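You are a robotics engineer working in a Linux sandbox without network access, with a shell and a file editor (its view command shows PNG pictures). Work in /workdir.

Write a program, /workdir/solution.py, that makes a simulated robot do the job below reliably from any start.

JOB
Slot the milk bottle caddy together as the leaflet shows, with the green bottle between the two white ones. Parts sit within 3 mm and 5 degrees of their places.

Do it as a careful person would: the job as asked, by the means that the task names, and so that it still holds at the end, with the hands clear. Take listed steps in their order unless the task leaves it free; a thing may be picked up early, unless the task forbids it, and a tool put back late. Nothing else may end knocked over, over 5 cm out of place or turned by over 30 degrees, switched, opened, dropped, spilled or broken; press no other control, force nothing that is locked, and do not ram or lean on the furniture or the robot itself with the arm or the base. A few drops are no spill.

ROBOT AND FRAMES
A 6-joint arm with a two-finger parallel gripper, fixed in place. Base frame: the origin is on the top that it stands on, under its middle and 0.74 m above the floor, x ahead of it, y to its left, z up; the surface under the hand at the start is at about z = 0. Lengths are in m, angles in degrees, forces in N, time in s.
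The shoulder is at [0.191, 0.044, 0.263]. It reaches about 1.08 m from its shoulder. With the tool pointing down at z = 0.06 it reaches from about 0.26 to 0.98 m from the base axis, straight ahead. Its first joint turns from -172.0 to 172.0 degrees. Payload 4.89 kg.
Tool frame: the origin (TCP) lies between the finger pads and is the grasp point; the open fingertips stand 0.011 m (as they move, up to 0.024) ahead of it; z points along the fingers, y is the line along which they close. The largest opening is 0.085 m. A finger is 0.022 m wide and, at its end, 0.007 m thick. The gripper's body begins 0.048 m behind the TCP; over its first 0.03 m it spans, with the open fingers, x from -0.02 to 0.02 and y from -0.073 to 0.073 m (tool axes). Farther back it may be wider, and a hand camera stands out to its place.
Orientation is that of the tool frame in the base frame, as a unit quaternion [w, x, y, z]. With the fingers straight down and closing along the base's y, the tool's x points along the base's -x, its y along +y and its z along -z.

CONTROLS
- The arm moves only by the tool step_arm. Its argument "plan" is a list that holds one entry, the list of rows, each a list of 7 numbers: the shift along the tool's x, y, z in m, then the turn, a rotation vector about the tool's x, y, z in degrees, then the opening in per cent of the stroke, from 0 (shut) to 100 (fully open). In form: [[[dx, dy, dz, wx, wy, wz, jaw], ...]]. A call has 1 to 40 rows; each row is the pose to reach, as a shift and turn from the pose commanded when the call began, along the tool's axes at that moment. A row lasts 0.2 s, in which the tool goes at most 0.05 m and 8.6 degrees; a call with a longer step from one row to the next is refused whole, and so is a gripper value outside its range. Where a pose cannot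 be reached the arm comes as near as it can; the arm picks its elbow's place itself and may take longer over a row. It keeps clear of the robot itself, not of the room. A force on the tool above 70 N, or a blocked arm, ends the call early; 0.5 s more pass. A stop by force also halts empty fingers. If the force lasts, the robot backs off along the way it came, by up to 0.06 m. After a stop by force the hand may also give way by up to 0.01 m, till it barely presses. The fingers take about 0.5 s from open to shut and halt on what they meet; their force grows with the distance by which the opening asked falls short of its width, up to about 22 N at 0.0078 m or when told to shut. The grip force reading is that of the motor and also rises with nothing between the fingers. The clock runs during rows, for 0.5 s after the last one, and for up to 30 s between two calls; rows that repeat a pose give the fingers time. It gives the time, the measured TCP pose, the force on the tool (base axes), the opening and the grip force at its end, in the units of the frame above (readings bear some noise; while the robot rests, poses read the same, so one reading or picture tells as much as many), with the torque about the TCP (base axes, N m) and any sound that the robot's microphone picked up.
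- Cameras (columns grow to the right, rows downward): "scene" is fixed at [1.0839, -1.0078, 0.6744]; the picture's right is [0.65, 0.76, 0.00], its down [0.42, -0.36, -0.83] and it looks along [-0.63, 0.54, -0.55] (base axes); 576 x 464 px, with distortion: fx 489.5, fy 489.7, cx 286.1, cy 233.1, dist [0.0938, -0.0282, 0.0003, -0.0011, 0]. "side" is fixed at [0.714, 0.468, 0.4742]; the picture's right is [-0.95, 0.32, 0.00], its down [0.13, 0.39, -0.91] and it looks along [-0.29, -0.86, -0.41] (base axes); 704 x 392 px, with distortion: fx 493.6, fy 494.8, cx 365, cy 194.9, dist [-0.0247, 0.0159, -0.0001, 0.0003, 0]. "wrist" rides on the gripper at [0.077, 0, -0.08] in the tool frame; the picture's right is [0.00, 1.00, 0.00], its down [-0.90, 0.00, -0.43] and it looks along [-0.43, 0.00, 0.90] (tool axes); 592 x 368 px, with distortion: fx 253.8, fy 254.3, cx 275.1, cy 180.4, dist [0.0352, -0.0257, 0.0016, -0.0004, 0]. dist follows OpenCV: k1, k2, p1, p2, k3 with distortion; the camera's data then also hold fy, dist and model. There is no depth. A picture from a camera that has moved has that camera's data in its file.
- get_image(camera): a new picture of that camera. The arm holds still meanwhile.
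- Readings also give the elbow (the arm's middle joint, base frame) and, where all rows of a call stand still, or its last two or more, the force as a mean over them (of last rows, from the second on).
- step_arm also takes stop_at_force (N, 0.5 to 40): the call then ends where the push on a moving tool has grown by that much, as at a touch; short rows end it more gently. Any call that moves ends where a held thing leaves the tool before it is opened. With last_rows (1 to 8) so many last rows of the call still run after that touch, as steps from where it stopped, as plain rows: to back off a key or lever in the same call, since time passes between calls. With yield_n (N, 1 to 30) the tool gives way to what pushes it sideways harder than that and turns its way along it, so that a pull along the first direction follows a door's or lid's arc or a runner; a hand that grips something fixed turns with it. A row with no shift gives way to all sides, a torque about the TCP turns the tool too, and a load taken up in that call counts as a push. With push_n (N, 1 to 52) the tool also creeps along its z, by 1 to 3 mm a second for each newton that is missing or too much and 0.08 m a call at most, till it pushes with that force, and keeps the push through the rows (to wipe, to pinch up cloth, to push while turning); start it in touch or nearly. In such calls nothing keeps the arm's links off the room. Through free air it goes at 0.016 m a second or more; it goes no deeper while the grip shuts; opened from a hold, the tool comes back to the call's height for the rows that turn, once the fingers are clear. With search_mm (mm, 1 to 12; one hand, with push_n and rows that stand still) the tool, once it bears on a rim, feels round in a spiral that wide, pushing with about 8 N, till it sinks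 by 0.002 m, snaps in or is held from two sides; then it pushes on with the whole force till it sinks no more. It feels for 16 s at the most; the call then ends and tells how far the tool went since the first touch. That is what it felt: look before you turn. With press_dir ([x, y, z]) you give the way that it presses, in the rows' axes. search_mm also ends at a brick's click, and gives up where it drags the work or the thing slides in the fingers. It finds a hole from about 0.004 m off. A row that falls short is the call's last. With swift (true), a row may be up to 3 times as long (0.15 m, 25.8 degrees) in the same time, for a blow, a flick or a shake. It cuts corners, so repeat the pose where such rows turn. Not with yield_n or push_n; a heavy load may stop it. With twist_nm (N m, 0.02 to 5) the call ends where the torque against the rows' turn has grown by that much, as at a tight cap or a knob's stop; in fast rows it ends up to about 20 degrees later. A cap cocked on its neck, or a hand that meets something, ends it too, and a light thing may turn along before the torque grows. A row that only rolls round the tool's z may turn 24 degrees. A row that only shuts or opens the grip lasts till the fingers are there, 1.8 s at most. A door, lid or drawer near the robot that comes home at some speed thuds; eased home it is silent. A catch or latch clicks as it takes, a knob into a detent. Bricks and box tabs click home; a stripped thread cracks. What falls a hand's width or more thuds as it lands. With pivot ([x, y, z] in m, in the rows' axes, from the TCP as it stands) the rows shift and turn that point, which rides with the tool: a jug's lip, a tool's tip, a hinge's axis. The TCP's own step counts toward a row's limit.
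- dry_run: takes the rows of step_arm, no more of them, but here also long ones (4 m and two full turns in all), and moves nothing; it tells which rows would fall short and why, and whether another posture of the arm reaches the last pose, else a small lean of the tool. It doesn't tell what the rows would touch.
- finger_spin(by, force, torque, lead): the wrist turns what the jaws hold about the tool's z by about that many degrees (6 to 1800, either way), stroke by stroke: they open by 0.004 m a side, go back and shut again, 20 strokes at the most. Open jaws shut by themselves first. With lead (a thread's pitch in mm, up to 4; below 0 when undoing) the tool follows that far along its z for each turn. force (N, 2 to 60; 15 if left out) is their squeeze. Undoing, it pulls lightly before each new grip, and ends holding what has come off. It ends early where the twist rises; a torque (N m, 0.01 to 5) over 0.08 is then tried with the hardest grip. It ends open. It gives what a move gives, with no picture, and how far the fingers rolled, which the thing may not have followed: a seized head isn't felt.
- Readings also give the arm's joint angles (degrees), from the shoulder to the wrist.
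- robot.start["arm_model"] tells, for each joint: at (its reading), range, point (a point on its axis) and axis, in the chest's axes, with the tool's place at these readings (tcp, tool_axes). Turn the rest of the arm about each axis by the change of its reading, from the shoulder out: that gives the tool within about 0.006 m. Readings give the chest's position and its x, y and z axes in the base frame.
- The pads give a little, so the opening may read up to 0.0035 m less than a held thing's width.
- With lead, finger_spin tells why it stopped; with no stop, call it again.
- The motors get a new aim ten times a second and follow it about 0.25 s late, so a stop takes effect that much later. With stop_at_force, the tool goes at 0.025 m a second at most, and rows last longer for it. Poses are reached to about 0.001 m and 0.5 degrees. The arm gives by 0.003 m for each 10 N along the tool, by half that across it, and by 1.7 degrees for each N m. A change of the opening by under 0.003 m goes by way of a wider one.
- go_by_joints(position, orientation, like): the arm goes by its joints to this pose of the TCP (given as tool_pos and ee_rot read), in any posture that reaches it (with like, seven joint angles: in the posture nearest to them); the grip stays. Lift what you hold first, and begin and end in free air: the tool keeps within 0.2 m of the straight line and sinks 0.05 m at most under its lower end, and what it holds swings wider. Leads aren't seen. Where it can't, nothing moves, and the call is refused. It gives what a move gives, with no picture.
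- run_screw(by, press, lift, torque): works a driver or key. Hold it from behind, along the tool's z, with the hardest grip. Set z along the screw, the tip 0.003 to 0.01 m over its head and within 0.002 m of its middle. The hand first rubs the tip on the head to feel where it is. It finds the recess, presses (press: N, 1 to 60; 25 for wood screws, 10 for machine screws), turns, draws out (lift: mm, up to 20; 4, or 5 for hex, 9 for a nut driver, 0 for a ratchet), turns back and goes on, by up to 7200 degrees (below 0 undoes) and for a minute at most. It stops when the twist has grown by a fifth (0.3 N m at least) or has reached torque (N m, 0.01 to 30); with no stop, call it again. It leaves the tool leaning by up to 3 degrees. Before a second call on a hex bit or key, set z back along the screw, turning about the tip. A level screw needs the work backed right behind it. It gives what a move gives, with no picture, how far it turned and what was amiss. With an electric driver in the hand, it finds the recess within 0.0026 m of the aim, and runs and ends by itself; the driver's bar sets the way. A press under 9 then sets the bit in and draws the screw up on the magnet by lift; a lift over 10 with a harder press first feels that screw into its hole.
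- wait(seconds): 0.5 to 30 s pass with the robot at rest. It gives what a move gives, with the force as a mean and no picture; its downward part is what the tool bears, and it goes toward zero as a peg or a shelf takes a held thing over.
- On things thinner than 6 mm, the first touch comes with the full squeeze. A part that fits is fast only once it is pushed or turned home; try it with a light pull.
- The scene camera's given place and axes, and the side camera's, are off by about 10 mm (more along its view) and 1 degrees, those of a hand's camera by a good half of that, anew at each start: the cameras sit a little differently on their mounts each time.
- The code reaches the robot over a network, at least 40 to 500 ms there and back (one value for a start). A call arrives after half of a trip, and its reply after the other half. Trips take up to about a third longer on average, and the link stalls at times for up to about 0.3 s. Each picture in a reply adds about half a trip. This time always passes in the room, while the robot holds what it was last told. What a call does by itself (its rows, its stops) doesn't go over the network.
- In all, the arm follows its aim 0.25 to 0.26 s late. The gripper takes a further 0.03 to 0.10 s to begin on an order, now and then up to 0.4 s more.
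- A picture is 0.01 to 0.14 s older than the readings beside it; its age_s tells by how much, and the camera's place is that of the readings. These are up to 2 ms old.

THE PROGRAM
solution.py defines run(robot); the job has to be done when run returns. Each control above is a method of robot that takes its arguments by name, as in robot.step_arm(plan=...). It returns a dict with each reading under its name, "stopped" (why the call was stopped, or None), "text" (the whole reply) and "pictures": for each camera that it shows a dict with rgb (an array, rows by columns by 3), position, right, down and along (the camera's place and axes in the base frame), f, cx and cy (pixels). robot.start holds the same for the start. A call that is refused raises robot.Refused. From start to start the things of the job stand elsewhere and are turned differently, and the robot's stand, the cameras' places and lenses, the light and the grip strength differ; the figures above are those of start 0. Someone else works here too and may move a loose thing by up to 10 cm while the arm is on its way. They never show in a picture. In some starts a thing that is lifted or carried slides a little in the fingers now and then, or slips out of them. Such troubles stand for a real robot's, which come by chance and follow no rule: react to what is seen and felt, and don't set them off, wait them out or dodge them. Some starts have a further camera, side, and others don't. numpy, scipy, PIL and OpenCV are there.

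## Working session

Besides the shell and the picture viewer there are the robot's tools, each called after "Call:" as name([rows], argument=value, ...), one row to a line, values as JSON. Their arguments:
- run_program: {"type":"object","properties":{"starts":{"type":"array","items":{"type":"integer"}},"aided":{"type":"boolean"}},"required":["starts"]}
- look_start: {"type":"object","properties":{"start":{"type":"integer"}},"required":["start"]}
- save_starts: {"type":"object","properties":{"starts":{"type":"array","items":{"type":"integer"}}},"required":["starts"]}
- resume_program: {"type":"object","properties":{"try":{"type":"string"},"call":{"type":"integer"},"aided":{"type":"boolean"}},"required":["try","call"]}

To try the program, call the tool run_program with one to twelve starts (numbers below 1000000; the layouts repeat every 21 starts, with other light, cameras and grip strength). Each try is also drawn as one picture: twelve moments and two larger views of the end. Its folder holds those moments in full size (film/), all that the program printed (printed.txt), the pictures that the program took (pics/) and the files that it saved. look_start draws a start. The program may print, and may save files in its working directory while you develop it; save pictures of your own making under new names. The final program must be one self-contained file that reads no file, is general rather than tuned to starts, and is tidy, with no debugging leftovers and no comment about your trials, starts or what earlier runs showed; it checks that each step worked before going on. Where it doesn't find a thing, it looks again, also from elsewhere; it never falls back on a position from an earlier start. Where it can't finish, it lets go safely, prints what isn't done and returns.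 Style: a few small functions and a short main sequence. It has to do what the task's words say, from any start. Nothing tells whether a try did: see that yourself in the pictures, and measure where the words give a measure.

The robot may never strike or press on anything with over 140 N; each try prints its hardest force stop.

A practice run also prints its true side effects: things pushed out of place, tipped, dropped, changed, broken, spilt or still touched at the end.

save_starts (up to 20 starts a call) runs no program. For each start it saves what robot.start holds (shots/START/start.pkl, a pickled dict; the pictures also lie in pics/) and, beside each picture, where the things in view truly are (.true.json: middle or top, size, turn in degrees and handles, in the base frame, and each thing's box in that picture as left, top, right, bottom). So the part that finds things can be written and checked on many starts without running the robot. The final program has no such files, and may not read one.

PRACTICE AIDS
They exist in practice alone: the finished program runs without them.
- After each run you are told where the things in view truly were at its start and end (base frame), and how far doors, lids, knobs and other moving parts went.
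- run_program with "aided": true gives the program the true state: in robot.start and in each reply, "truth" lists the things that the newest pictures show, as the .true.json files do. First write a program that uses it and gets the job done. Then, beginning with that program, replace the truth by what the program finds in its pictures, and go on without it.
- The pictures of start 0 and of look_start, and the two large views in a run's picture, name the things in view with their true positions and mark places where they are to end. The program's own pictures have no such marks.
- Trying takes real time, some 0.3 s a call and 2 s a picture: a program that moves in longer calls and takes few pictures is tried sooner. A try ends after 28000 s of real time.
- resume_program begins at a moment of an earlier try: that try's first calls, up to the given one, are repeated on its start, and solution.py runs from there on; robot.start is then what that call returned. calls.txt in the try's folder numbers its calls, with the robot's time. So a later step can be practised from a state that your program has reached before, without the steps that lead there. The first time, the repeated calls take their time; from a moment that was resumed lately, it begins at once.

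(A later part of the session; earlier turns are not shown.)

Call:
run_program(starts=[7], aided=true)

```text
start 7: the program ran to its end; ended at 384 s after 217 calls; force stops 0; side effects: none; picture: runs/006_start7/film.png
truly, at the start (base frame, m): caddy floor middle [0.364, -0.418, 0.009], turned 74.0 degrees; caddy end board middle [0.357, -0.786, 0.01], turned 96.0 degrees; caddy side rail middle [0.393, -0.062, 0.024], turned 175.0 degrees; caddy end board middle [0.344, -0.659, 0.01], turned 96.0 degrees; caddy side rail middle [0.398, -0.002, 0.024], turned 175.0 degrees; caddy handle middle [0.387, -0.129, 0.015], turned 175.0 degrees; white milk bottle middle [0.511, -0.616, 0.054], turned -53.0 degrees; green milk bottle middle [0.514, -0.792, 0.054], turned -174.0 degrees; white milk bottle middle [0.506, -0.708, 0.054], turned -174.0 degrees; caddy leaflet middle [0.049, -0.447, 0.133], turned 81.0 degrees; caddy rail tray middle [0.394, -0.042, 0.009], turned 85.0 degrees
truly, at the end (base frame, m): caddy floor middle [0.364, -0.417, 0.009], turned 74.0 degrees; caddy end board middle [0.336, -0.513, 0.079], turned 164.0 degrees; caddy side rail middle [0.331, -0.408, 0.05], turned -106.0 degrees; caddy end board middle [0.391, -0.322, 0.079], turned 164.0 degrees; caddy side rail middle [0.396, -0.426, 0.05], turned -106.0 degrees; caddy handle middle [0.363, -0.417, 0.138], turned -106.0 degrees; white milk bottle middle [0.515, -0.61, 0.054], turned -48.0 degrees; green milk bottle middle [0.363, -0.416, 0.056], turned -176.0 degrees; white milk bottle middle [0.38, -0.36, 0.056], turned -176.0 degrees; caddy leaflet middle [0.049, -0.447, 0.133], turned 81.0 degrees; caddy board tray middle [0.411, -0.717, 0.007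], turned 96.0 degrees

[203] lifted t=361.7 p=[ 0.4125 -0.1311  0.0765] gap=0.012 F=[-0.3, -0.6, -0.6] M=[-0.01, 0.01, -0.01] stop=None []
[204] look held [('dy handle', [0.388, -0.129, 0.055], 175.0, 0)]
[205] go slack=1.43 top=0.21 t=367.0 p=[ 0.3682 -0.3934  0.2133] gap=0.012 F=[1.2, -0.3, -0.1] M=[0.0, 0.01, -0.02] stop=None []
[206] look hover [('ddy floor', [0.364, -0.417, 0.009], 74.0, 0), ('end board', [0.336, -0.512, 0.079], 164.0, 0), ('side rail', [0.331, -0.408, 0.05], -106.0, 0), ('end board', [0.391, -0.322, 0.079], 164.0, 0), ('side rail', [0.396, -0.426, 0.05], -106.0, 0), ('dy handle', [0.362, -0.416, 0.189], -106.0, 3), ('y leaflet', [0.049, -0.447, 0.133], 81.0, 0), ('oard tray', [0.411, -0.717, 0.007], 96.0, 0), ('rail tray', [0.394, -0.042, 0.009], 85.0, 0)]
[209] aligned t=371.4 p=[ 0.3707 -0.3933  0.1887] gap=0.012 F=[0.0, 0.0, -0.4] M=[0.01, 0.02, 0.03] stop=None []
[210] look aligned [('dy handle', [0.363, -0.417, 0.164], -106.0, 3)]
[211] in t=376.5 p=[ 0.3706 -0.394   0.1609] gap=0.012 F=[-0.2, -0.8, 1.2] M=[0.0, -0.01, 0.0] stop=stopped in row 17: the force on the tool changed by as much as was asked; the commanded pose now lies on the row's line, as far along as the tool got ["stopped in row 17: the force on the tool changed by as much as was asked; the commanded pose now lies on the row's line, as far along as the tool got"]
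    error mm [[-0.5954 -0.9218  3.1235]
 [-0.1384 -1.0551  2.3291]]
[212] look in [('dy handle', [0.363, -0.417, 0.138], -106.0, 0)]
[213] released t=378.7 p=[ 0.3703 -0.3933  0.1609] gap=0.0242 F=[0.6, -0.4, 0.5] M=[-0.04, -0.01, 0.0] stop=None ['mean force: [-0.04, 0.18, -0.04]']
[215] look after [('ddy floor', [0.364, -0.417, 0.009], 74.0, 0), ('end board', [0.336, -0.513, 0.079], 164.0, 0), ('side rail', [0.331, -0.408, 0.05], -106.0, 0), ('end board', [0.391, -0.322, 0.079], 164.0, 0), ('side rail', [0.396, -0.426, 0.05], -106.0, 0), ('dy handle', [0.363, -0.417, 0.138], -106.0, 0), ('y leaflet', [0.049, -0.447, 0.133], 81.0, 0), ('oard tray', [0.411, -0.717, 0.007], 96.0, 0), ('rail tray', [0.394, -0.042, 0.009], 85.0, 0)]
[217] look end [('ddy floor', [0.364, -0.417, 0.009], 74.0, 0), ('end board', [0.336, -0.513, 0.079], 164.0, 0), ('side rail', [0.331, -0.408, 0.05], -106.0, 0), ('end board', [0.391, -0.322, 0.079], 164.0, 0), ('side rail', [0.396, -0.426, 0.05], -106.0, 0), ('dy handle', [0.363, -0.417, 0.138], -106.0, 0), ('y leaflet', [0.049, -0.447, 0.133], 81.0, 0), ('oard tray', [0.411, -0.717, 0.007], 96.0, 0)]
```

```bash
cd /workdir; cut -c1-230 runs/006_start7/printed.txt | grep -v -e 'look after' -e 'look hover' -e 'look survey' | sed -e 's/: the force on the tool changed.*//' | head -130
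```

```text
   plan 1.1999999999999993 (1, -90, 270, 0)
[6] go slack=3.81 top=0.33 t=17.3 p=[ 0.3065 -0.6614  0.0732] gap=0.052 F=[0.6, -0.6, -0.2] M=[0.01, -0.01, 0.01] stop=None []
[7] look pre-pick [('end board', [0.357, -0.786, 0.01], 96.0, 90), ('end board', [0.344, -0.659, 0.01], 96.0, 90), ('oard tray', [0.411, -0.717, 0.007], 96.0, 0)]
[12] down t=24.6 p=[ 0.3036 -0.6627  0.0285] gap=0.052 F=[-0.5, -0.5, 0.2] M=[-0.03, -0.01, 0.06] stop=None []
[13] closed t=26.1 p=[ 0.3037 -0.6627  0.0288] gap=0.036 F=[0.4, -0.7, -0.5] M=[0.05, 0.04, -0.02] stop=None ['mean force: [0.19, -0.32, -0.11]']
[14] lifted t=27.8 p=[ 0.3042 -0.6634  0.0589] gap=0.036 F=[-0.2, -0.5, -0.2] M=[0.01, 0.03, 0.0] stop=None []
[15] look held [('end board', [0.357, -0.786, 0.01], 96.0, 90), ('end board', [0.345, -0.66, 0.04], 96.0, 90), ('oard tray', [0.411, -0.717, 0.007], 96.0, 0)]
[16] go slack=2.33 top=0.08 t=32.0 p=[ 0.3466 -0.4729  0.0774] gap=0.036 F=[-1.2, -0.3, -0.6] M=[-0.01, 0.01, -0.02] stop=None []
[23] aligned t=39.9 p=[ 0.3475 -0.4743  0.052 ] gap=0.036 F=[0.0, -0.4, 0.0] M=[-0.03, 0.02, 0.05] stop=None []
[24] look aligned [('end board', [0.357, -0.786, 0.01], 96.0, 90), ('end board', [0.359, -0.434, 0.033], 164.0, 90), ('oard tray', [0.411, -0.717, 0.007], 96.0, 0)]
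[25] in t=43.1 p=[ 0.3488 -0.4736  0.043 ] gap=0.036 F=[0.5, 0.0, 0.2] M=[0.03, 0.04, -0.02] stop=stopped in row 7
    error mm [[0.962  0.155  0.3089]]
[26] look in [('end board', [0.357, -0.786, 0.01], 96.0, 90), ('end board', [0.36, -0.434, 0.024], 164.0, 90), ('oard tray', [0.411, -0.717, 0.007], 96.0, 0)]
[27] released t=45.4 p=[ 0.3485 -0.474   0.0429] gap=0.0479 F=[-0.2, 0.3, -0.3] M=[0.03, 0.01, 0.0] stop=None ['mean force: [-0.05, -0.11, -0.01]']
[31] go slack=3.52 top=0.09 t=52.0 p=[ 0.344  -0.4904  0.0886] gap=0.0521 F=[0.5, -0.3, -0.1] M=[0.0, -0.02, -0.01] stop=None []
[32] look pre-pick [('end board', [0.357, -0.786, 0.01], 96.0, 90), ('end board', [0.359, -0.434, 0.024], 164.0, 90), ('oard tray', [0.411, -0.717, 0.007], 96.0, 0)]
[37] down t=59.7 p=[ 0.3438 -0.4885  0.0438] gap=0.0521 F=[0.8, -0.4, 0.7] M=[-0.02, -0.02, -0.02] stop=None []
[38] closed t=61.3 p=[ 0.3437 -0.4886  0.0438] gap=0.0357 F=[-0.2, -0.4, -0.3] M=[0.04, -0.04, -0.01] stop=None ['mean force: [0.18, -0.18, -0.23]']
[39] lifted t=62.8 p=[ 0.3435 -0.4885  0.0739] gap=0.0357 F=[-0.5, 0.3, -0.3] M=[-0.04, -0.01, -0.04] stop=None []
[40] look held [('end board', [0.357, -0.786, 0.01], 96.0, 90), ('end board', [0.359, -0.433, 0.055], 163.0, 90), ('oard tray', [0.411, -0.717, 0.007], 96.0, 0)]
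[41] go slack=1.90 top=0.18 t=68.0 p=[ 0.3981 -0.3056  0.176 ] gap=0.0357 F=[-0.3, -0.7, -0.5] M=[0.02, -0.01, -0.02] stop=None []
[44] aligned t=71.3 p=[ 0.3972 -0.3032  0.151 ] gap=0.0357 F=[0.0, 0.4, -1.4] M=[0.02, 0.03, 0.01] stop=None []
[45] look aligned [('end board', [0.357, -0.786, 0.01], 96.0, 90), ('end board', [0.392, -0.323, 0.094], 164.0, 1), ('oard tray', [0.411, -0.717, 0.007], 96.0, 0)]
[46] in t=75.1 p=[ 0.3978 -0.304   0.1369] gap=0.0357 F=[0.2, 0.5, 1.4] M=[-0.02, 0.03, 0.01] stop=stopped in row 10
    error mm [[ 1.5765 -0.6059  1.6272]
 [ 1.5014 -0.8721  1.4421]]
[47] look in [('end board', [0.357, -0.786, 0.01], 96.0, 90), ('end board', [0.392, -0.323, 0.079], 164.0, 0), ('oard tray', [0.411, -0.717, 0.007], 96.0, 0)]
[48] released t=77.4 p=[ 0.3966 -0.3042  0.1369] gap=0.0481 F=[-0.5, -0.5, -0.8] M=[0.02, 0.0, 0.02] stop=None ['mean force: [0.34, 0.12, -0.21]']
   plan 1.1999999999999993 (-1, -90, 270, 0)
[52] go slack=1.97 top=0.19 t=87.5 p=[ 0.3175 -0.7913  0.0752] gap=0.0521 F=[-0.5, 1.0, -0.2] M=[0.02, -0.04, -0.01] stop=None []
[53] look pre-pick [('end board', [0.357, -0.786, 0.01], 96.0, 90), ('end board', [0.392, -0.323, 0.079], 164.0, 0), ('oard tray', [0.411, -0.717, 0.007], 96.0, 0)]
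[56] down t=92.9 p=[ 0.3178 -0.7913  0.0284] gap=0.0521 F=[-1.0, 0.1, 0.0] M=[0.0, 0.0, 0.0] stop=None []
[57] closed t=94.5 p=[ 0.3175 -0.7911  0.0287] gap=0.036 F=[-0.2, -0.9, 0.1] M=[0.02, 0.04, -0.02] stop=None ['mean force: [-0.18, 0.18, 0.59]']
[58] lifted t=96.3 p=[ 0.3177 -0.791   0.0589] gap=0.036 F=[0.0, -0.1, -0.9] M=[0.0, 0.02, 0.03] stop=None []
[59] look held [('end board', [0.357, -0.787, 0.04], 95.0, 90), ('end board', [0.392, -0.323, 0.079], 164.0, 0), ('oard tray', [0.411, -0.717, 0.007], 96.0, 0)]
[60] go slack=2.33 top=0.08 t=100.4 p=[ 0.3318 -0.5197  0.0783] gap=0.036 F=[0.0, -0.6, -0.8] M=[-0.02, -0.02, -0.03] stop=None []
[63] aligned t=103.6 p=[ 0.335  -0.5217  0.0515] gap=0.036 F=[0.9, 0.8, -0.9] M=[-0.04, 0.0, -0.02] stop=None []
[64] look aligned [('end board', [0.345, -0.483, 0.03], 164.0, 86), ('end board', [0.392, -0.323, 0.079], 164.0, 0), ('oard tray', [0.411, -0.717, 0.007], 96.0, 0)]
[65] in t=107.0 p=[ 0.335  -0.522   0.0434] gap=0.036 F=[0.1, 0.4, -0.2] M=[-0.03, -0.02, 0.0] stop=stopped in row 7
    error mm [[-0.1498 -0.1199  0.7365]]
[66] look in [('end board', [0.345, -0.483, 0.024], 164.0, 90), ('end board', [0.392, -0.323, 0.079], 164.0, 0), ('oard tray', [0.411, -0.717, 0.007], 96.0, 0)]
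[67] released t=109.2 p=[ 0.3351 -0.5221  0.0423] gap=0.048 F=[-0.5, -0.5, 1.3] M=[-0.02, -0.01, 0.01] stop=None ['mean force: [-0.01, -0.03, -0.03]']
[71] go slack=3.59 top=0.09 t=116.0 p=[ 0.33   -0.5375  0.0898] gap=0.0521 F=[-1.2, 0.1, 0.7] M=[-0.01, 0.01, -0.02] stop=None []
[72] look pre-pick [('end board', [0.345, -0.483, 0.024], 164.0, 90), ('end board', [0.392, -0.323, 0.079], 164.0, 0), ('oard tray', [0.411, -0.717, 0.007], 96.0, 0)]
[74] down t=119.9 p=[ 0.3302 -0.538   0.0449] gap=0.0521 F=[0.7, 0.5, 0.0] M=[0.03, -0.03, 0.01] stop=None []
[75] closed t=121.5 p=[ 0.3301 -0.5379  0.0448] gap=0.036 F=[-0.5, 0.2, 0.0] M=[-0.04, -0.03, 0.0] stop=None ['mean force: [-0.12, -0.08, 0.08]']
[76] lifted t=123.0 p=[ 0.3293 -0.5362  0.0724] gap=0.036 F=[-0.6, 0.6, -0.2] M=[-0.04, 0.0, -0.01] stop=None []
[77] look held [('end board', [0.344, -0.481, 0.052], 164.0, 90), ('end board', [0.392, -0.323, 0.079], 164.0, 0), ('oard tray', [0.411, -0.717, 0.007], 96.0, 0)]
[78] go slack=1.90 top=0.18 t=128.2 p=[ 0.3435 -0.494   0.1776] gap=0.036 F=[0.6, 0.2, 0.0] M=[0.0, 0.01, -0.03] stop=None []
[81] aligned t=131.6 p=[ 0.343  -0.4948  0.1521] gap=0.036 F=[0.4, -0.3, -0.4] M=[0.01, 0.01, 0.03] stop=None []
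[82] look aligned [('end board', [0.336, -0.515, 0.095], 163.0, 0), ('end board', [0.392, -0.323, 0.079], 164.0, 0), ('oard tray', [0.411, -0.717, 0.007], 96.0, 0)]
[83] in t=134.3 p=[ 0.3435 -0.4947  0.1482] gap=0.036 F=[0.2, 0.7, -0.9] M=[0.03, 0.0, 0.01] stop=stopped in row 5
    error mm [[ 0.2704 -0.6231 12.6926]
 [ 0.3712 -0.2765 12.6597]]
[84] look in [('end board', [0.337, -0.514, 0.091], 163.0, 0), ('end board', [0.392, -0.323, 0.079], 164.0, 0), ('oard tray', [0.411, -0.717, 0.007], 96.0, 0)]
[85] released t=136.5 p=[ 0.3438 -0.4944  0.1484] gap=0.0478 F=[0.0, 0.4, 0.0] M=[-0.02, 0.0, -0.03] stop=None ['mean force: [-0.22, -0.01, -0.31]']
   plan 1.2762957157936317 (180, 0)
[89] go slack=2.32 top=0.20 t=147.0 p=[ 0.3668 -0.0588  0.0981] gap=0.024 F=[-0.1, -0.3, -1.0] M=[0.03, 0.0, 0.0] stop=None []
[90] look pre-pick [('side rail', [0.393, -0.062, 0.024], 175.0, 0), ('side rail', [0.398, -0.002, 0.024], 175.0, 0), ('rail tray', [0.394, -0.042, 0.009], 85.0, 0)]
[93] down t=152.1 p=[ 0.3686 -0.0596  0.0505] gap=0.024 F=[0.1, -0.6, 0.4] M=[-0.01, 0.01, -0.01] stop=None []
[94] closed t=153.7 p=[ 0.3686 -0.0598  0.0505] gap=0.008 F=[-1.3, 0.4, -0.2] M=[0.0, -0.03, 0.0] stop=None ['mean force: [0.3, -0.13, 0.22]']
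[95] lifted t=155.7 p=[ 0.3685 -0.059   0.0913] gap=0.008 F=[-0.3, 0.2, 0.7] M=[0.01, 0.03, 0.03] stop=None []
[96] look held [('side rail', [0.393, -0.061, 0.065], 175.0, 0), ('side rail', [0.398, -0.002, 0.024], 175.0, 0), ('rail tray', [0.394, -0.042, 0.009], 85.0, 0)]
[97] go slack=0.51 top=0.21 t=161.7 p=[ 0.3261 -0.4319  0.1491] gap=0.008 F=[0.0, 0.4, -1.2] M=[-0.05, -0.01, -0.02] stop=None []
[101] aligned t=166.1 p=[ 0.3256 -0.4326  0.121 ] gap=0.008 F=[0.2, -0.4, 0.2] M=[-0.03, 0.02, 0.02] stop=None []
[102] look aligned [('side rail', [0.332, -0.409, 0.095], -106.0, 0), ('side rail', [0.398, -0.002, 0.024], 175.0, 0), ('rail tray', [0.394, -0.042, 0.009], 85.0, 0)]
[103] in t=172.5 p=[ 0.3249 -0.4334  0.0762] gap=0.008 F=[3.8, -0.1, 5.1] M=[-0.07, -0.07, -0.09] stop=None []
    error mm [[-1.1601 -0.9799 -1.6977]
 [-1.1164 -0.99   -0.7307]]
[104] look in [('side rail', [0.331, -0.409, 0.05], -106.0, 0), ('side rail', [0.398, -0.002, 0.024], 175.0, 0), ('rail tray', [0.394, -0.042, 0.009], 85.0, 0)]
[105] released t=175.2 p=[ 0.3251 -0.4332  0.0761] gap=0.0198 F=[0.2, -0.6, -0.3] M=[-0.01, 0.03, -0.01] stop=None ['mean force: [0.08, 0.07, 0.06]']
   plan 1.2762957157936305 (180, 0)
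[109] go slack=1.06 top=0.15 t=183.5 p=[ 0.3724 -0.0015  0.0953] gap=0.0239 F=[-0.1, -0.3, 0.3] M=[0.03, 0.01, 0.0] stop=None []
[110] look pre-pick [('side rail', [0.331, -0.409, 0.05], -106.0, 0), ('side rail', [0.398, -0.002, 0.024], 175.0, 0), ('rail tray', [0.394, -0.042, 0.009], 85.0, 0)]
[113] down t=188.6 p=[0.3739 0.0002 0.0517] gap=0.0239 F=[0.0, 0.1, -0.7] M=[0.02, 0.03, -0.01] stop=None []
[114] closed t=190.2 p=[0.3738 0.0002 0.0517] gap=0.008 F=[0.2, -1.0, 1.3] M=[0.0, 0.1, 0.02] stop=None ['mean force: [0.07, -0.02, 1.33]']
[115] lifted t=191.9 p=[0.3723 0.0004 0.0911] gap=0.008 F=[0.1, 0.3, -0.3] M=[-0.01, 0.02, -0.04] stop=None []
[116] look held [('side rail', [0.331, -0.409, 0.05], -106.0, 0), ('side rail', [0.396, -0.002, 0.063], 175.0, 1), ('rail tray', [0.394, -0.042, 0.009], 85.0, 0)]
[117] go slack=0.53 top=0.21 t=198.3 p=[ 0.3908 -0.4514  0.148 ] gap=0.008 F=[0.5, -0.3, -0.3] M=[-0.05, -0.03, -0.03] stop=None []
[125] aligned t=207.6 p=[ 0.3901 -0.4514  0.1219] gap=0.008 F=[-0.7, 0.1, -0.3] M=[0.0, -0.01, 0.01] stop=None []
[126] look aligned [('side rail', [0.331, -0.409, 0.05], -106.0, 0), ('side rail', [0.397, -0.428, 0.092], -106.0, 3), ('rail tray', [0.394, -0.042, 0.009], 85.0, 0)]
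[127] in t=214.4 p=[ 0.3896 -0.4507  0.0782] gap=0.008 F=[-0.2, -0.3, 0.2] M=[0.02, -0.02, -0.01] stop=stopped in row 25
    error mm [[ 0.393   0.3401  0.9775]
 [-0.1377  0.4931  0.9948]]
[128] look in [('side rail', [0.331, -0.409, 0.05], -106.0, 0), ('side rail', [0.396, -0.427, 0.05], -106.0, 0), ('rail tray', [0.394, -0.042, 0.009], 85.0, 0)]
[129] released t=216.6 p=[ 0.3896 -0.45    0.0782] gap=0.0199 F=[0.5, 0.1, -0.1] M=[0.04, 0.0, -0.02] stop=None ['mean force: [0.22, -0.13, 0.2]']
   plan 1.2674786764043773 (0, 60, 345)
[133] go slack=2.57 top=0.15 t=225.9 p=[ 0.5115 -0.6157  0.1502] gap=0.0513 F=[0.4, 0.2, 0.7] M=[0.0, 0.01, 0.02] stop=None []
[134] look pre-pick [('lk bottle', [0.511, -0.616, 0.054], -53.0, 0), ('lk bottle', [0.514, -0.792, 0.054], -174.0, 0), ('lk bottle', [0.506, -0.708, 0.054], -174.0, 0)]
[137] down t=231.2 p=[ 0.5112 -0.6163  0.1129] gap=0.0513 F=[-1.0, 1.1, 0.4] M=[0.0, -0.04, 0.01] stop=None []
[138] closed t=232.7 p=[ 0.5115 -0.616   0.1131] gap=0.0344 F=[0.3, 0.2, 0.0] M=[-0.04, 0.0, -0.01] stop=None ['mean force: [-0.06, -0.13, 0.53]']
[139] lifted t=234.2 p=[ 0.511  -0.6149  0.1408] gap=0.0 F=[0.3, 1.0, -1.0] M=[0.0, 0.01, 0.03] stop=None []
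[140] look held [('lk bottle', [0.513, -0.613, 0.054], -46.0, 0), ('lk bottle', [0.514, -0.792, 0.054], -174.0, 0), ('lk bottle', [0.506, -0.708, 0.054], -174.0, 0)]
[141] go slack=0.51 top=0.21 t=236.2 p=[ 0.5113 -0.6157  0.1417] gap=0.0 F=[-0.5, -0.2, 0.2] M=[0.0, -0.04, 0.0] stop=stopped in row 1: the held thing left the tool; the commanded pose is now the measured one ['stopped in row 1: t
[144] aligned t=241.2 p=[ 0.3474 -0.4756  0.1826] gap=0.0 F=[-0.1, 0.0, 0.1] M=[0.02, 0.02, 0.01] stop=None []
[145] look aligned [('lk bottle', [0.513, -0.613, 0.054], -46.0, 0), ('lk bottle', [0.514, -0.792, 0.054], -174.0, 0), ('lk bottle', [0.506, -0.708, 0.054], -174.0, 0)]
[147] in t=251.2 p=[ 0.3481 -0.4757  0.1107] gap=0.0 F=[-0.3, -0.4, 0.2] M=[0.0, -0.03, 0.0] stop=None []
    error mm [[ 0.7812  0.2873 -2.6642]]
[148] look in [('lk bottle', [0.513, -0.613, 0.054], -46.0, 0), ('lk bottle', [0.514, -0.792, 0.054], -174.0, 0), ('lk bottle', [0.506, -0.708, 0.054], -174.0, 0)]
[149] released t=253.6 p=[ 0.3478 -0.4756  0.1111] gap=0.0478 F=[-0.7, -0.1, 0.7] M=[0.02, 0.02, -0.03] stop=None ['mean force: [-0.25, -0.32, 0.01]']
   plan 1.2843385824711713 (0, 60, 345)
[153] go slack=2.38 top=0.16 t=264.5 p=[ 0.5067 -0.7071  0.1524] gap=0.0516 F=[1.0, -0.2, -0.2] M=[0.0, 0.02, -0.01] stop=None []
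[154] look pre-pick [('lk bottle', [0.513, -0.613, 0.054], -46.0, 0), ('lk bottle', [0.514, -0.792, 0.054], -174.0, 0), ('lk bottle', [0.506, -0.708, 0.054], -174.0, 0)]
[157] down t=269.8 p=[ 0.5059 -0.7079  0.1111] gap=0.0516 F=[0.6, 0.2, -0.1] M=[-0.02, 0.01, -0.02] stop=None []
[158] closed t=271.4 p=[ 0.5062 -0.7081  0.1115] gap=0.0345 F=[-0.6, -0.2, 0.6] M=[-0.02, 0.0, 0.01] stop=None ['mean force: [-0.15, 0.27, 0.3]']
[159] lifted t=273.1 p=[ 0.5054 -0.7068  0.1405] gap=0.0345 F=[-0.3, -0.5, -0.6] M=[0.02, 0.01, 0.01] stop=None []
[160] look held [('lk bottle', [0.513, -0.613, 0.054], -46.0, 0), ('lk bottle', [0.514, -0.792, 0.054], -174.0, 0), ('lk bottle', [0.505, -0.706, 0.083], -175.0, 0)]
[161] go slack=0.53 top=0.21 t=277.6 p=[ 0.3803 -0.3599  0.2083] gap=0.0345 F=[0.0, 1.1, -1.2] M=[0.02, 0.02, 0.01] stop=None []
[166] aligned t=283.2 p=[ 0.3802 -0.36    0.1825] gap=0.0345 F=[0.0, -0.1, -0.8] M=[-0.03, 0.02, -0.01] stop=None []
[167] look aligned [('lk bottle', [0.515, -0.61, 0.054], -48.0, 0), ('lk bottle', [0.514, -0.792, 0.054], -174.0, 0), ('lk bottle', [0.38, -0.359, 0.126], -175.0, 0)]
[169] in t=293.5 p=[ 0.3808 -0.3613  0.1137] gap=0.0345 F=[0.0, 0.2, 0.8] M=[-0.01, 0.02, 0.02] stop=stopped in row 1
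    error mm [[ 0.1706 -1.0257  0.331 ]]
[170] look in [('lk bottle', [0.515, -0.61, 0.054], -48.0, 0), ('lk bottle', [0.514, -0.792, 0.054], -174.0, 0), ('lk bottle', [0.38, -0.361, 0.056], -176.0, 0)]
[171] released t=295.8 p=[ 0.3804 -0.3612  0.1134] gap=0.0475 F=[-0.1, 0.6, 0.1] M=[0.0, 0.01, -0.01] stop=None ['mean force: [0.27, -0.18, -0.21]']
   plan 1.0206567261982824 (15, 45, 330)
[175] go slack=0.71 top=0.16 t=307.9 p=[ 0.5151 -0.7906  0.153 ] gap=0.0516 F=[-0.4, 0.4, 0.1] M=[0.0, 0.03, -0.04] stop=None []
[176] look pre-pick [('lk bottle', [0.515, -0.61, 0.054], -48.0, 0), ('lk bottle', [0.514, -0.792, 0.054], -174.0, 0), ('lk bottle', [0.38, -0.361, 0.056], -176.0, 0)]
[181] down t=315.5 p=[ 0.5166 -0.7898  0.1106] gap=0.0516 F=[-0.4, -0.2, 0.6] M=[-0.01, 0.02, -0.02] stop=None []
[182] closed t=317.0 p=[ 0.5167 -0.7895  0.1105] gap=0.0339 F=[0.0, 0.4, 0.1] M=[0.0, -0.02, -0.01] stop=None ['mean force: [-0.05, -0.14, 0.16]']
[183] lifted t=318.7 p=[ 0.5167 -0.7897  0.1404] gap=0.0339 F=[0.5, 0.1, -2.1] M=[-0.01, 0.0, 0.01] stop=None []
[184] look held [('lk bottle', [0.515, -0.61, 0.054], -48.0, 0), ('lk bottle', [0.514, -0.792, 0.084], -174.0, 0), ('lk bottle', [0.38, -0.361, 0.056], -176.0, 0)]
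[185] go slack=0.25 top=0.21 t=324.1 p=[ 0.3641 -0.4175  0.2082] gap=0.0339 F=[-0.8, -0.3, -0.6] M=[0.0, 0.03, 0.02] stop=None []
[188] aligned t=327.2 p=[ 0.3672 -0.4157  0.1818] gap=0.0339 F=[-0.8, 0.1, -0.7] M=[-0.01, 0.0, 0.02] stop=None []
[189] look aligned [('lk bottle', [0.515, -0.61, 0.054], -48.0, 0), ('lk bottle', [0.364, -0.417, 0.126], -175.0, 1), ('lk bottle', [0.38, -0.361, 0.056], -176.0, 0)]
[190] in t=336.1 p=[ 0.3673 -0.415   0.1128] gap=0.0339 F=[-0.5, -0.7, 4.3] M=[-0.04, -0.01, -0.01] stop=None []
    error mm [[ 0.56    0.7597 -0.1532]]
[191] look in [('lk bottle', [0.515, -0.61, 0.054], -48.0, 0), ('lk bottle', [0.364, -0.417, 0.056], -176.0, 1), ('lk bottle', [0.38, -0.36, 0.056], -176.0, 0)]
[192] released t=338.7 p=[ 0.3672 -0.4146  0.1125] gap=0.0471 F=[-0.4, -0.1, -0.6] M=[-0.01, -0.02, -0.05] stop=None ['mean force: [-0.1, -0.07, -0.05]']
   plan 1.1983729989151304 (0, 180)
[197] go slack=1.27 top=0.19 t=353.2 p=[ 0.4137 -0.1307  0.0823] gap=0.0278 F=[0.3, 0.3, 0.0] M=[0.01, 0.01, 0.05] stop=None []
```

View /workdir/runs/006_start7/film.png

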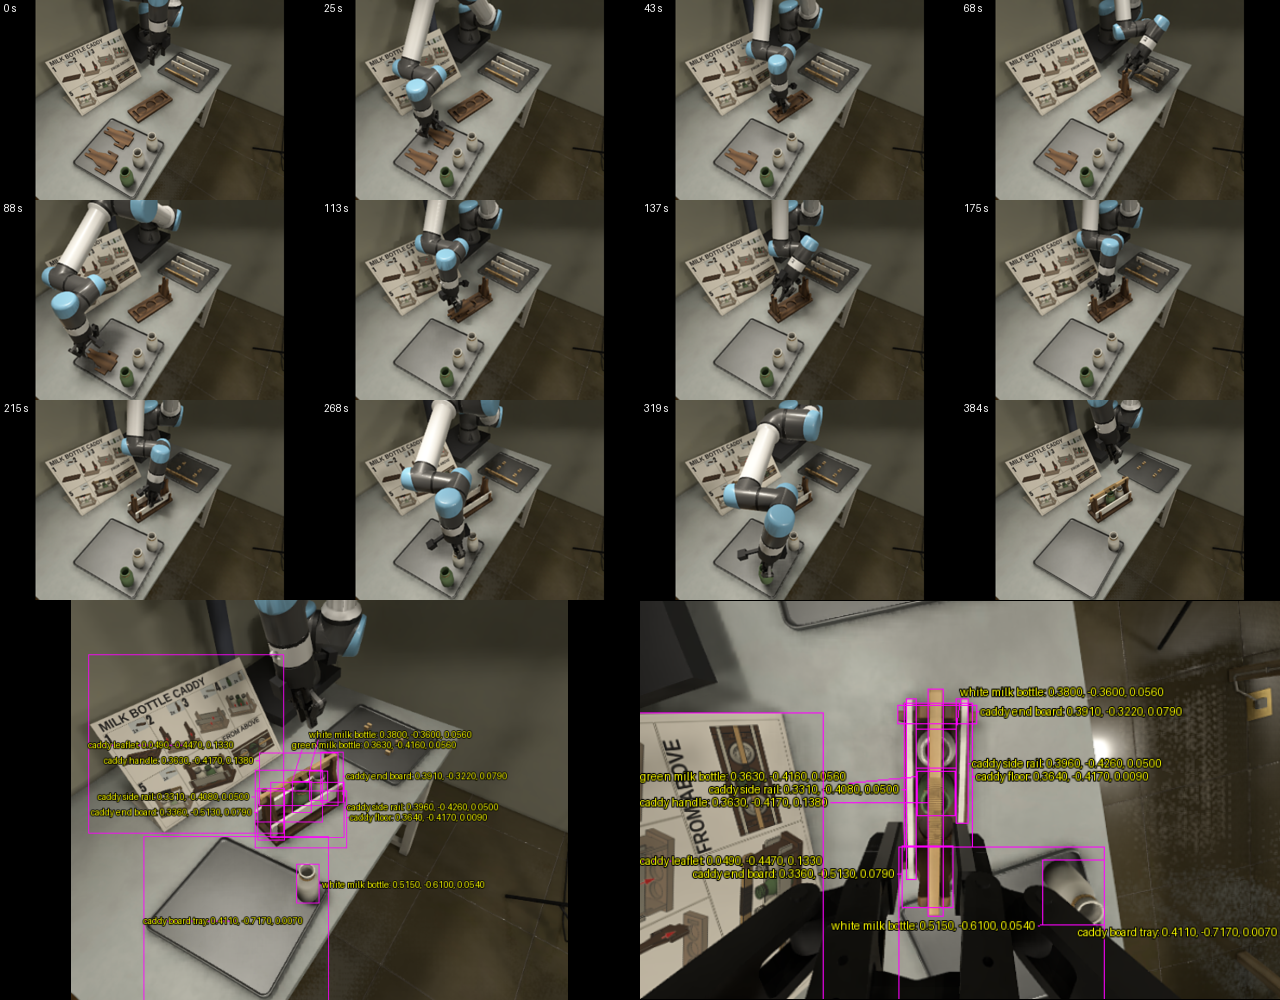

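```bash
cd /workdir && ls -la . dev runs && cat dev/geo.py
```

```text
.:
total 48
drwxr-xr-x  7 agent agent  4096 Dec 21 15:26 .
drwxr-xr-x 22 root  root   4096 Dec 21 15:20 ..
drwxr-xr-x  2 agent agent  4096 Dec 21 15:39 dev
drwxr-xr-x  2 agent agent  4096 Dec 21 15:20 pics
drwxr-xr-x  7 agent agent  4096 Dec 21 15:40 runs
drwxr-xr-x 21 agent agent  4096 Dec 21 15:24 shots
-rw-r--r--  1 agent agent 17071 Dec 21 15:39 solution.py
drwxr-xr-x  3 agent agent  4096 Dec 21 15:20 start0

dev:
total 48
drwxr-xr-x 2 agent agent 4096 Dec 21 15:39 .
drwxr-xr-x 7 agent agent 4096 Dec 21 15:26 ..
-rw-r--r-- 1 agent agent 1232 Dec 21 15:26 base.py
-rw-r--r-- 1 agent agent 3729 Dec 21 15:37 geo.py
-rw-r--r-- 1 agent agent  412 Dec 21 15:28 mont.py
-rw-r--r-- 1 agent agent 5262 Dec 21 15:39 motion.py
-rw-r--r-- 1 agent agent 7433 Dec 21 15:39 proto.py
-rw-r--r-- 1 agent agent  647 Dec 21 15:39 rec.py
-rw-r--r-- 1 agent agent  882 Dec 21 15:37 truth.py
-rw-r--r-- 1 agent agent 1845 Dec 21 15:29 vis0.py

runs:
total 28
drwxr-xr-x 7 agent agent 4096 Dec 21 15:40 .
drwxr-xr-x 7 agent agent 4096 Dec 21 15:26 ..
drwxr-xr-x 3 agent agent 4096 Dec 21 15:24 002_start1
drwxr-xr-x 4 agent agent 4096 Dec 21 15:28 003_start7
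drwxr-xr-x 4 agent agent 4096 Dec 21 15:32 004_start7
drwxr-xr-x 4 agent agent 4096 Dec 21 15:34 005_start0
drwxr-xr-x 4 agent agent 4096 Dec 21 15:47 006_start7
import numpy as np
from scipy.spatial.transform import Rotation

UP = np.array([0.0, 0.0, 1.0])

def pose(p=(0, 0, 0), R=None):
    T = np.eye(4)
    T[:3, 3] = p
    if R is not None:
        T[:3, :3] = R
    return T

def turn(axis, degrees):
    return pose(R=Rotation.from_euler(axis, degrees, degrees=True).as_matrix())

def shift(x=0.0, y=0.0, z=0.0):
    return pose((x, y, z))

def mm(x=0.0, y=0.0, z=0.0):
    return pose(np.array([x, y, z]) / 1000)

def apply(T, X):
    return X @ T[:3, :3].T + T[:3, 3]

def inv(T):
    return pose(-T[:3, :3].T @ T[:3, 3], T[:3, :3].T)

def rotvec(T):
    return Rotation.from_matrix(T[:3, :3]).as_rotvec()

def twist(v):
    return pose(v[:3], Rotation.from_rotvec(v[3:6]).as_matrix())

def unit(v):
    return v / np.maximum(np.linalg.norm(v, axis=-1, keepdims=True), 1e-12)

def tool(p, yaw, pitch=0.0):
    return pose(p) @ turn('z', yaw) @ turn('y', 180 + pitch)

def box(x, y, z, round_=0):
    """A box from its ranges in mm: middle, half sizes and the radius of its upright corners."""
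    r = np.array([x, y, z]) / 1000
    return np.r_[r.mean(1), (r[:, 1] - r[:, 0]) / 2, round_ / 1000]

BOXES = {
 'floor': [box((-120, 120), (-47, 47), (0, 18))],
 'board': [box((-25, 25), (-6, 6), (0, 12)), box((-47, 47), (-6, 6), (12, 44)), box((-47, -38), (-6, 6), (44, 64)), box((38, 47), (-6, 6), (44, 64)),
           box((-29, 29), (-6, 6), (44, 70)), box((-24, 24), (-6, 6), (70, 90)), box((-18, 18), (-6, 6), (90, 146))],
 'rail': [box((-120, 120), (-4, 4), (0, 40))],
 'handle': [box((-120, 120), (-6, 6), (0, 22))],
 'bottle': [box((-25, 25), (-25, 25), (0, 72), 25), box((-18, 18), (-18, 18), (72, 100), 18)],
 'leaflet': [box((-210, 210), (-2, 2), (0, 328))],
}

def distance(boxes, T, X):
    b = np.array(boxes)
    q = np.abs(apply(inv(T), X)[:, None] - b[:, :3]) - b[:, 3:6]
    flat = q[..., :2] + b[:, 6:]
    side = np.linalg.norm(np.maximum(flat, 0), axis=-1) + np.minimum(flat.max(-1), 0) - b[:, 6]
    d = np.stack([side, q[..., 2]], -1)
    return (np.linalg.norm(np.maximum(d, 0), axis=-1) + np.minimum(d.max(-1), 0)).min(1)

def tip(gap):
    return 0.057 * np.sqrt(1 - ((gap / 2 - 0.005) / 0.057) ** 2) - 0.0322

def hand_balls(gap):
    g, t = gap * 500, tip(gap) * 1000
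    one = [(x, g + 3.5, t - 3.5 - z, 3.5) for x in (-7.5, 0, 7.5) for z in (0, 7)]
    one += [(x, g + 6.5, t - z, 6.5) for x in (-5, 5) for z in (13, 22, 31)]
    one += [(x, g + 7, t - 44, 8) for x in (-7, 7)]
    one += [(0, y, z, 9) for y, z in np.linspace((g + 22, t - 47), (60, -78), 6)]
    one += [(x, y, z, 8) for x in (-12, 12) for y, z in np.linspace((g + 6, t - 52), (16, -56), 3)]
    one += [(0, 22, -68, 21), (0, 45, -84, 14)] + [(-43, 8, z, 12) for z in (-88, -105)] + [(77, 4, -96, 20)]
    both = one + [(x, -y, z, r) for x, y, z, r in one] + [(0, 0, z, 40) for z in range(-115, -260, -24)]
    return np.array(both + [(50, 0, -112, 10)]) / 1000

SHOULDER = np.array([0.06, 0, 0.263])
def arm(T):
    """returns balls, j1, j6, slack"""
    z = T[:3, 2]
    w = T[:3, 3] - 0.242 * z - SHOULDER
    j1 = np.arctan2(w[1], w[0]) - np.arcsin(min(1, 0.134 / np.hypot(*w[:2])))
    a = np.array([-np.sin(j1), np.cos(j1), 0])
    n = unit(np.cross(a, z))
    w2 = w + 0.1 * n
    w1 = w2 - 0.127 * a
    d = np.linalg.norm(w1)
    along = (0.425 ** 2 - 0.392 ** 2 + d * d) / (2 * d)
    elbow = along * w1 / d + np.sqrt(max(0, 0.425 ** 2 - along ** 2)) * np.cross(w1 / d, a)
    pts = np.vstack([np.linspace(w - 0.015 * n, w2 + 0.015 * n, 5), np.linspace(w2, w1 - 0.02 * a, 6), np.linspace(w1, elbow, 12)]) + SHOULDER
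    j6 = -np.degrees(np.arctan2(n @ T[:3, 1], n @ T[:3, 0]))
    return np.c_[pts, np.full(len(pts), 0.043)], np.degrees(j1), j6, d, np.degrees(np.arccos(a@z))
```

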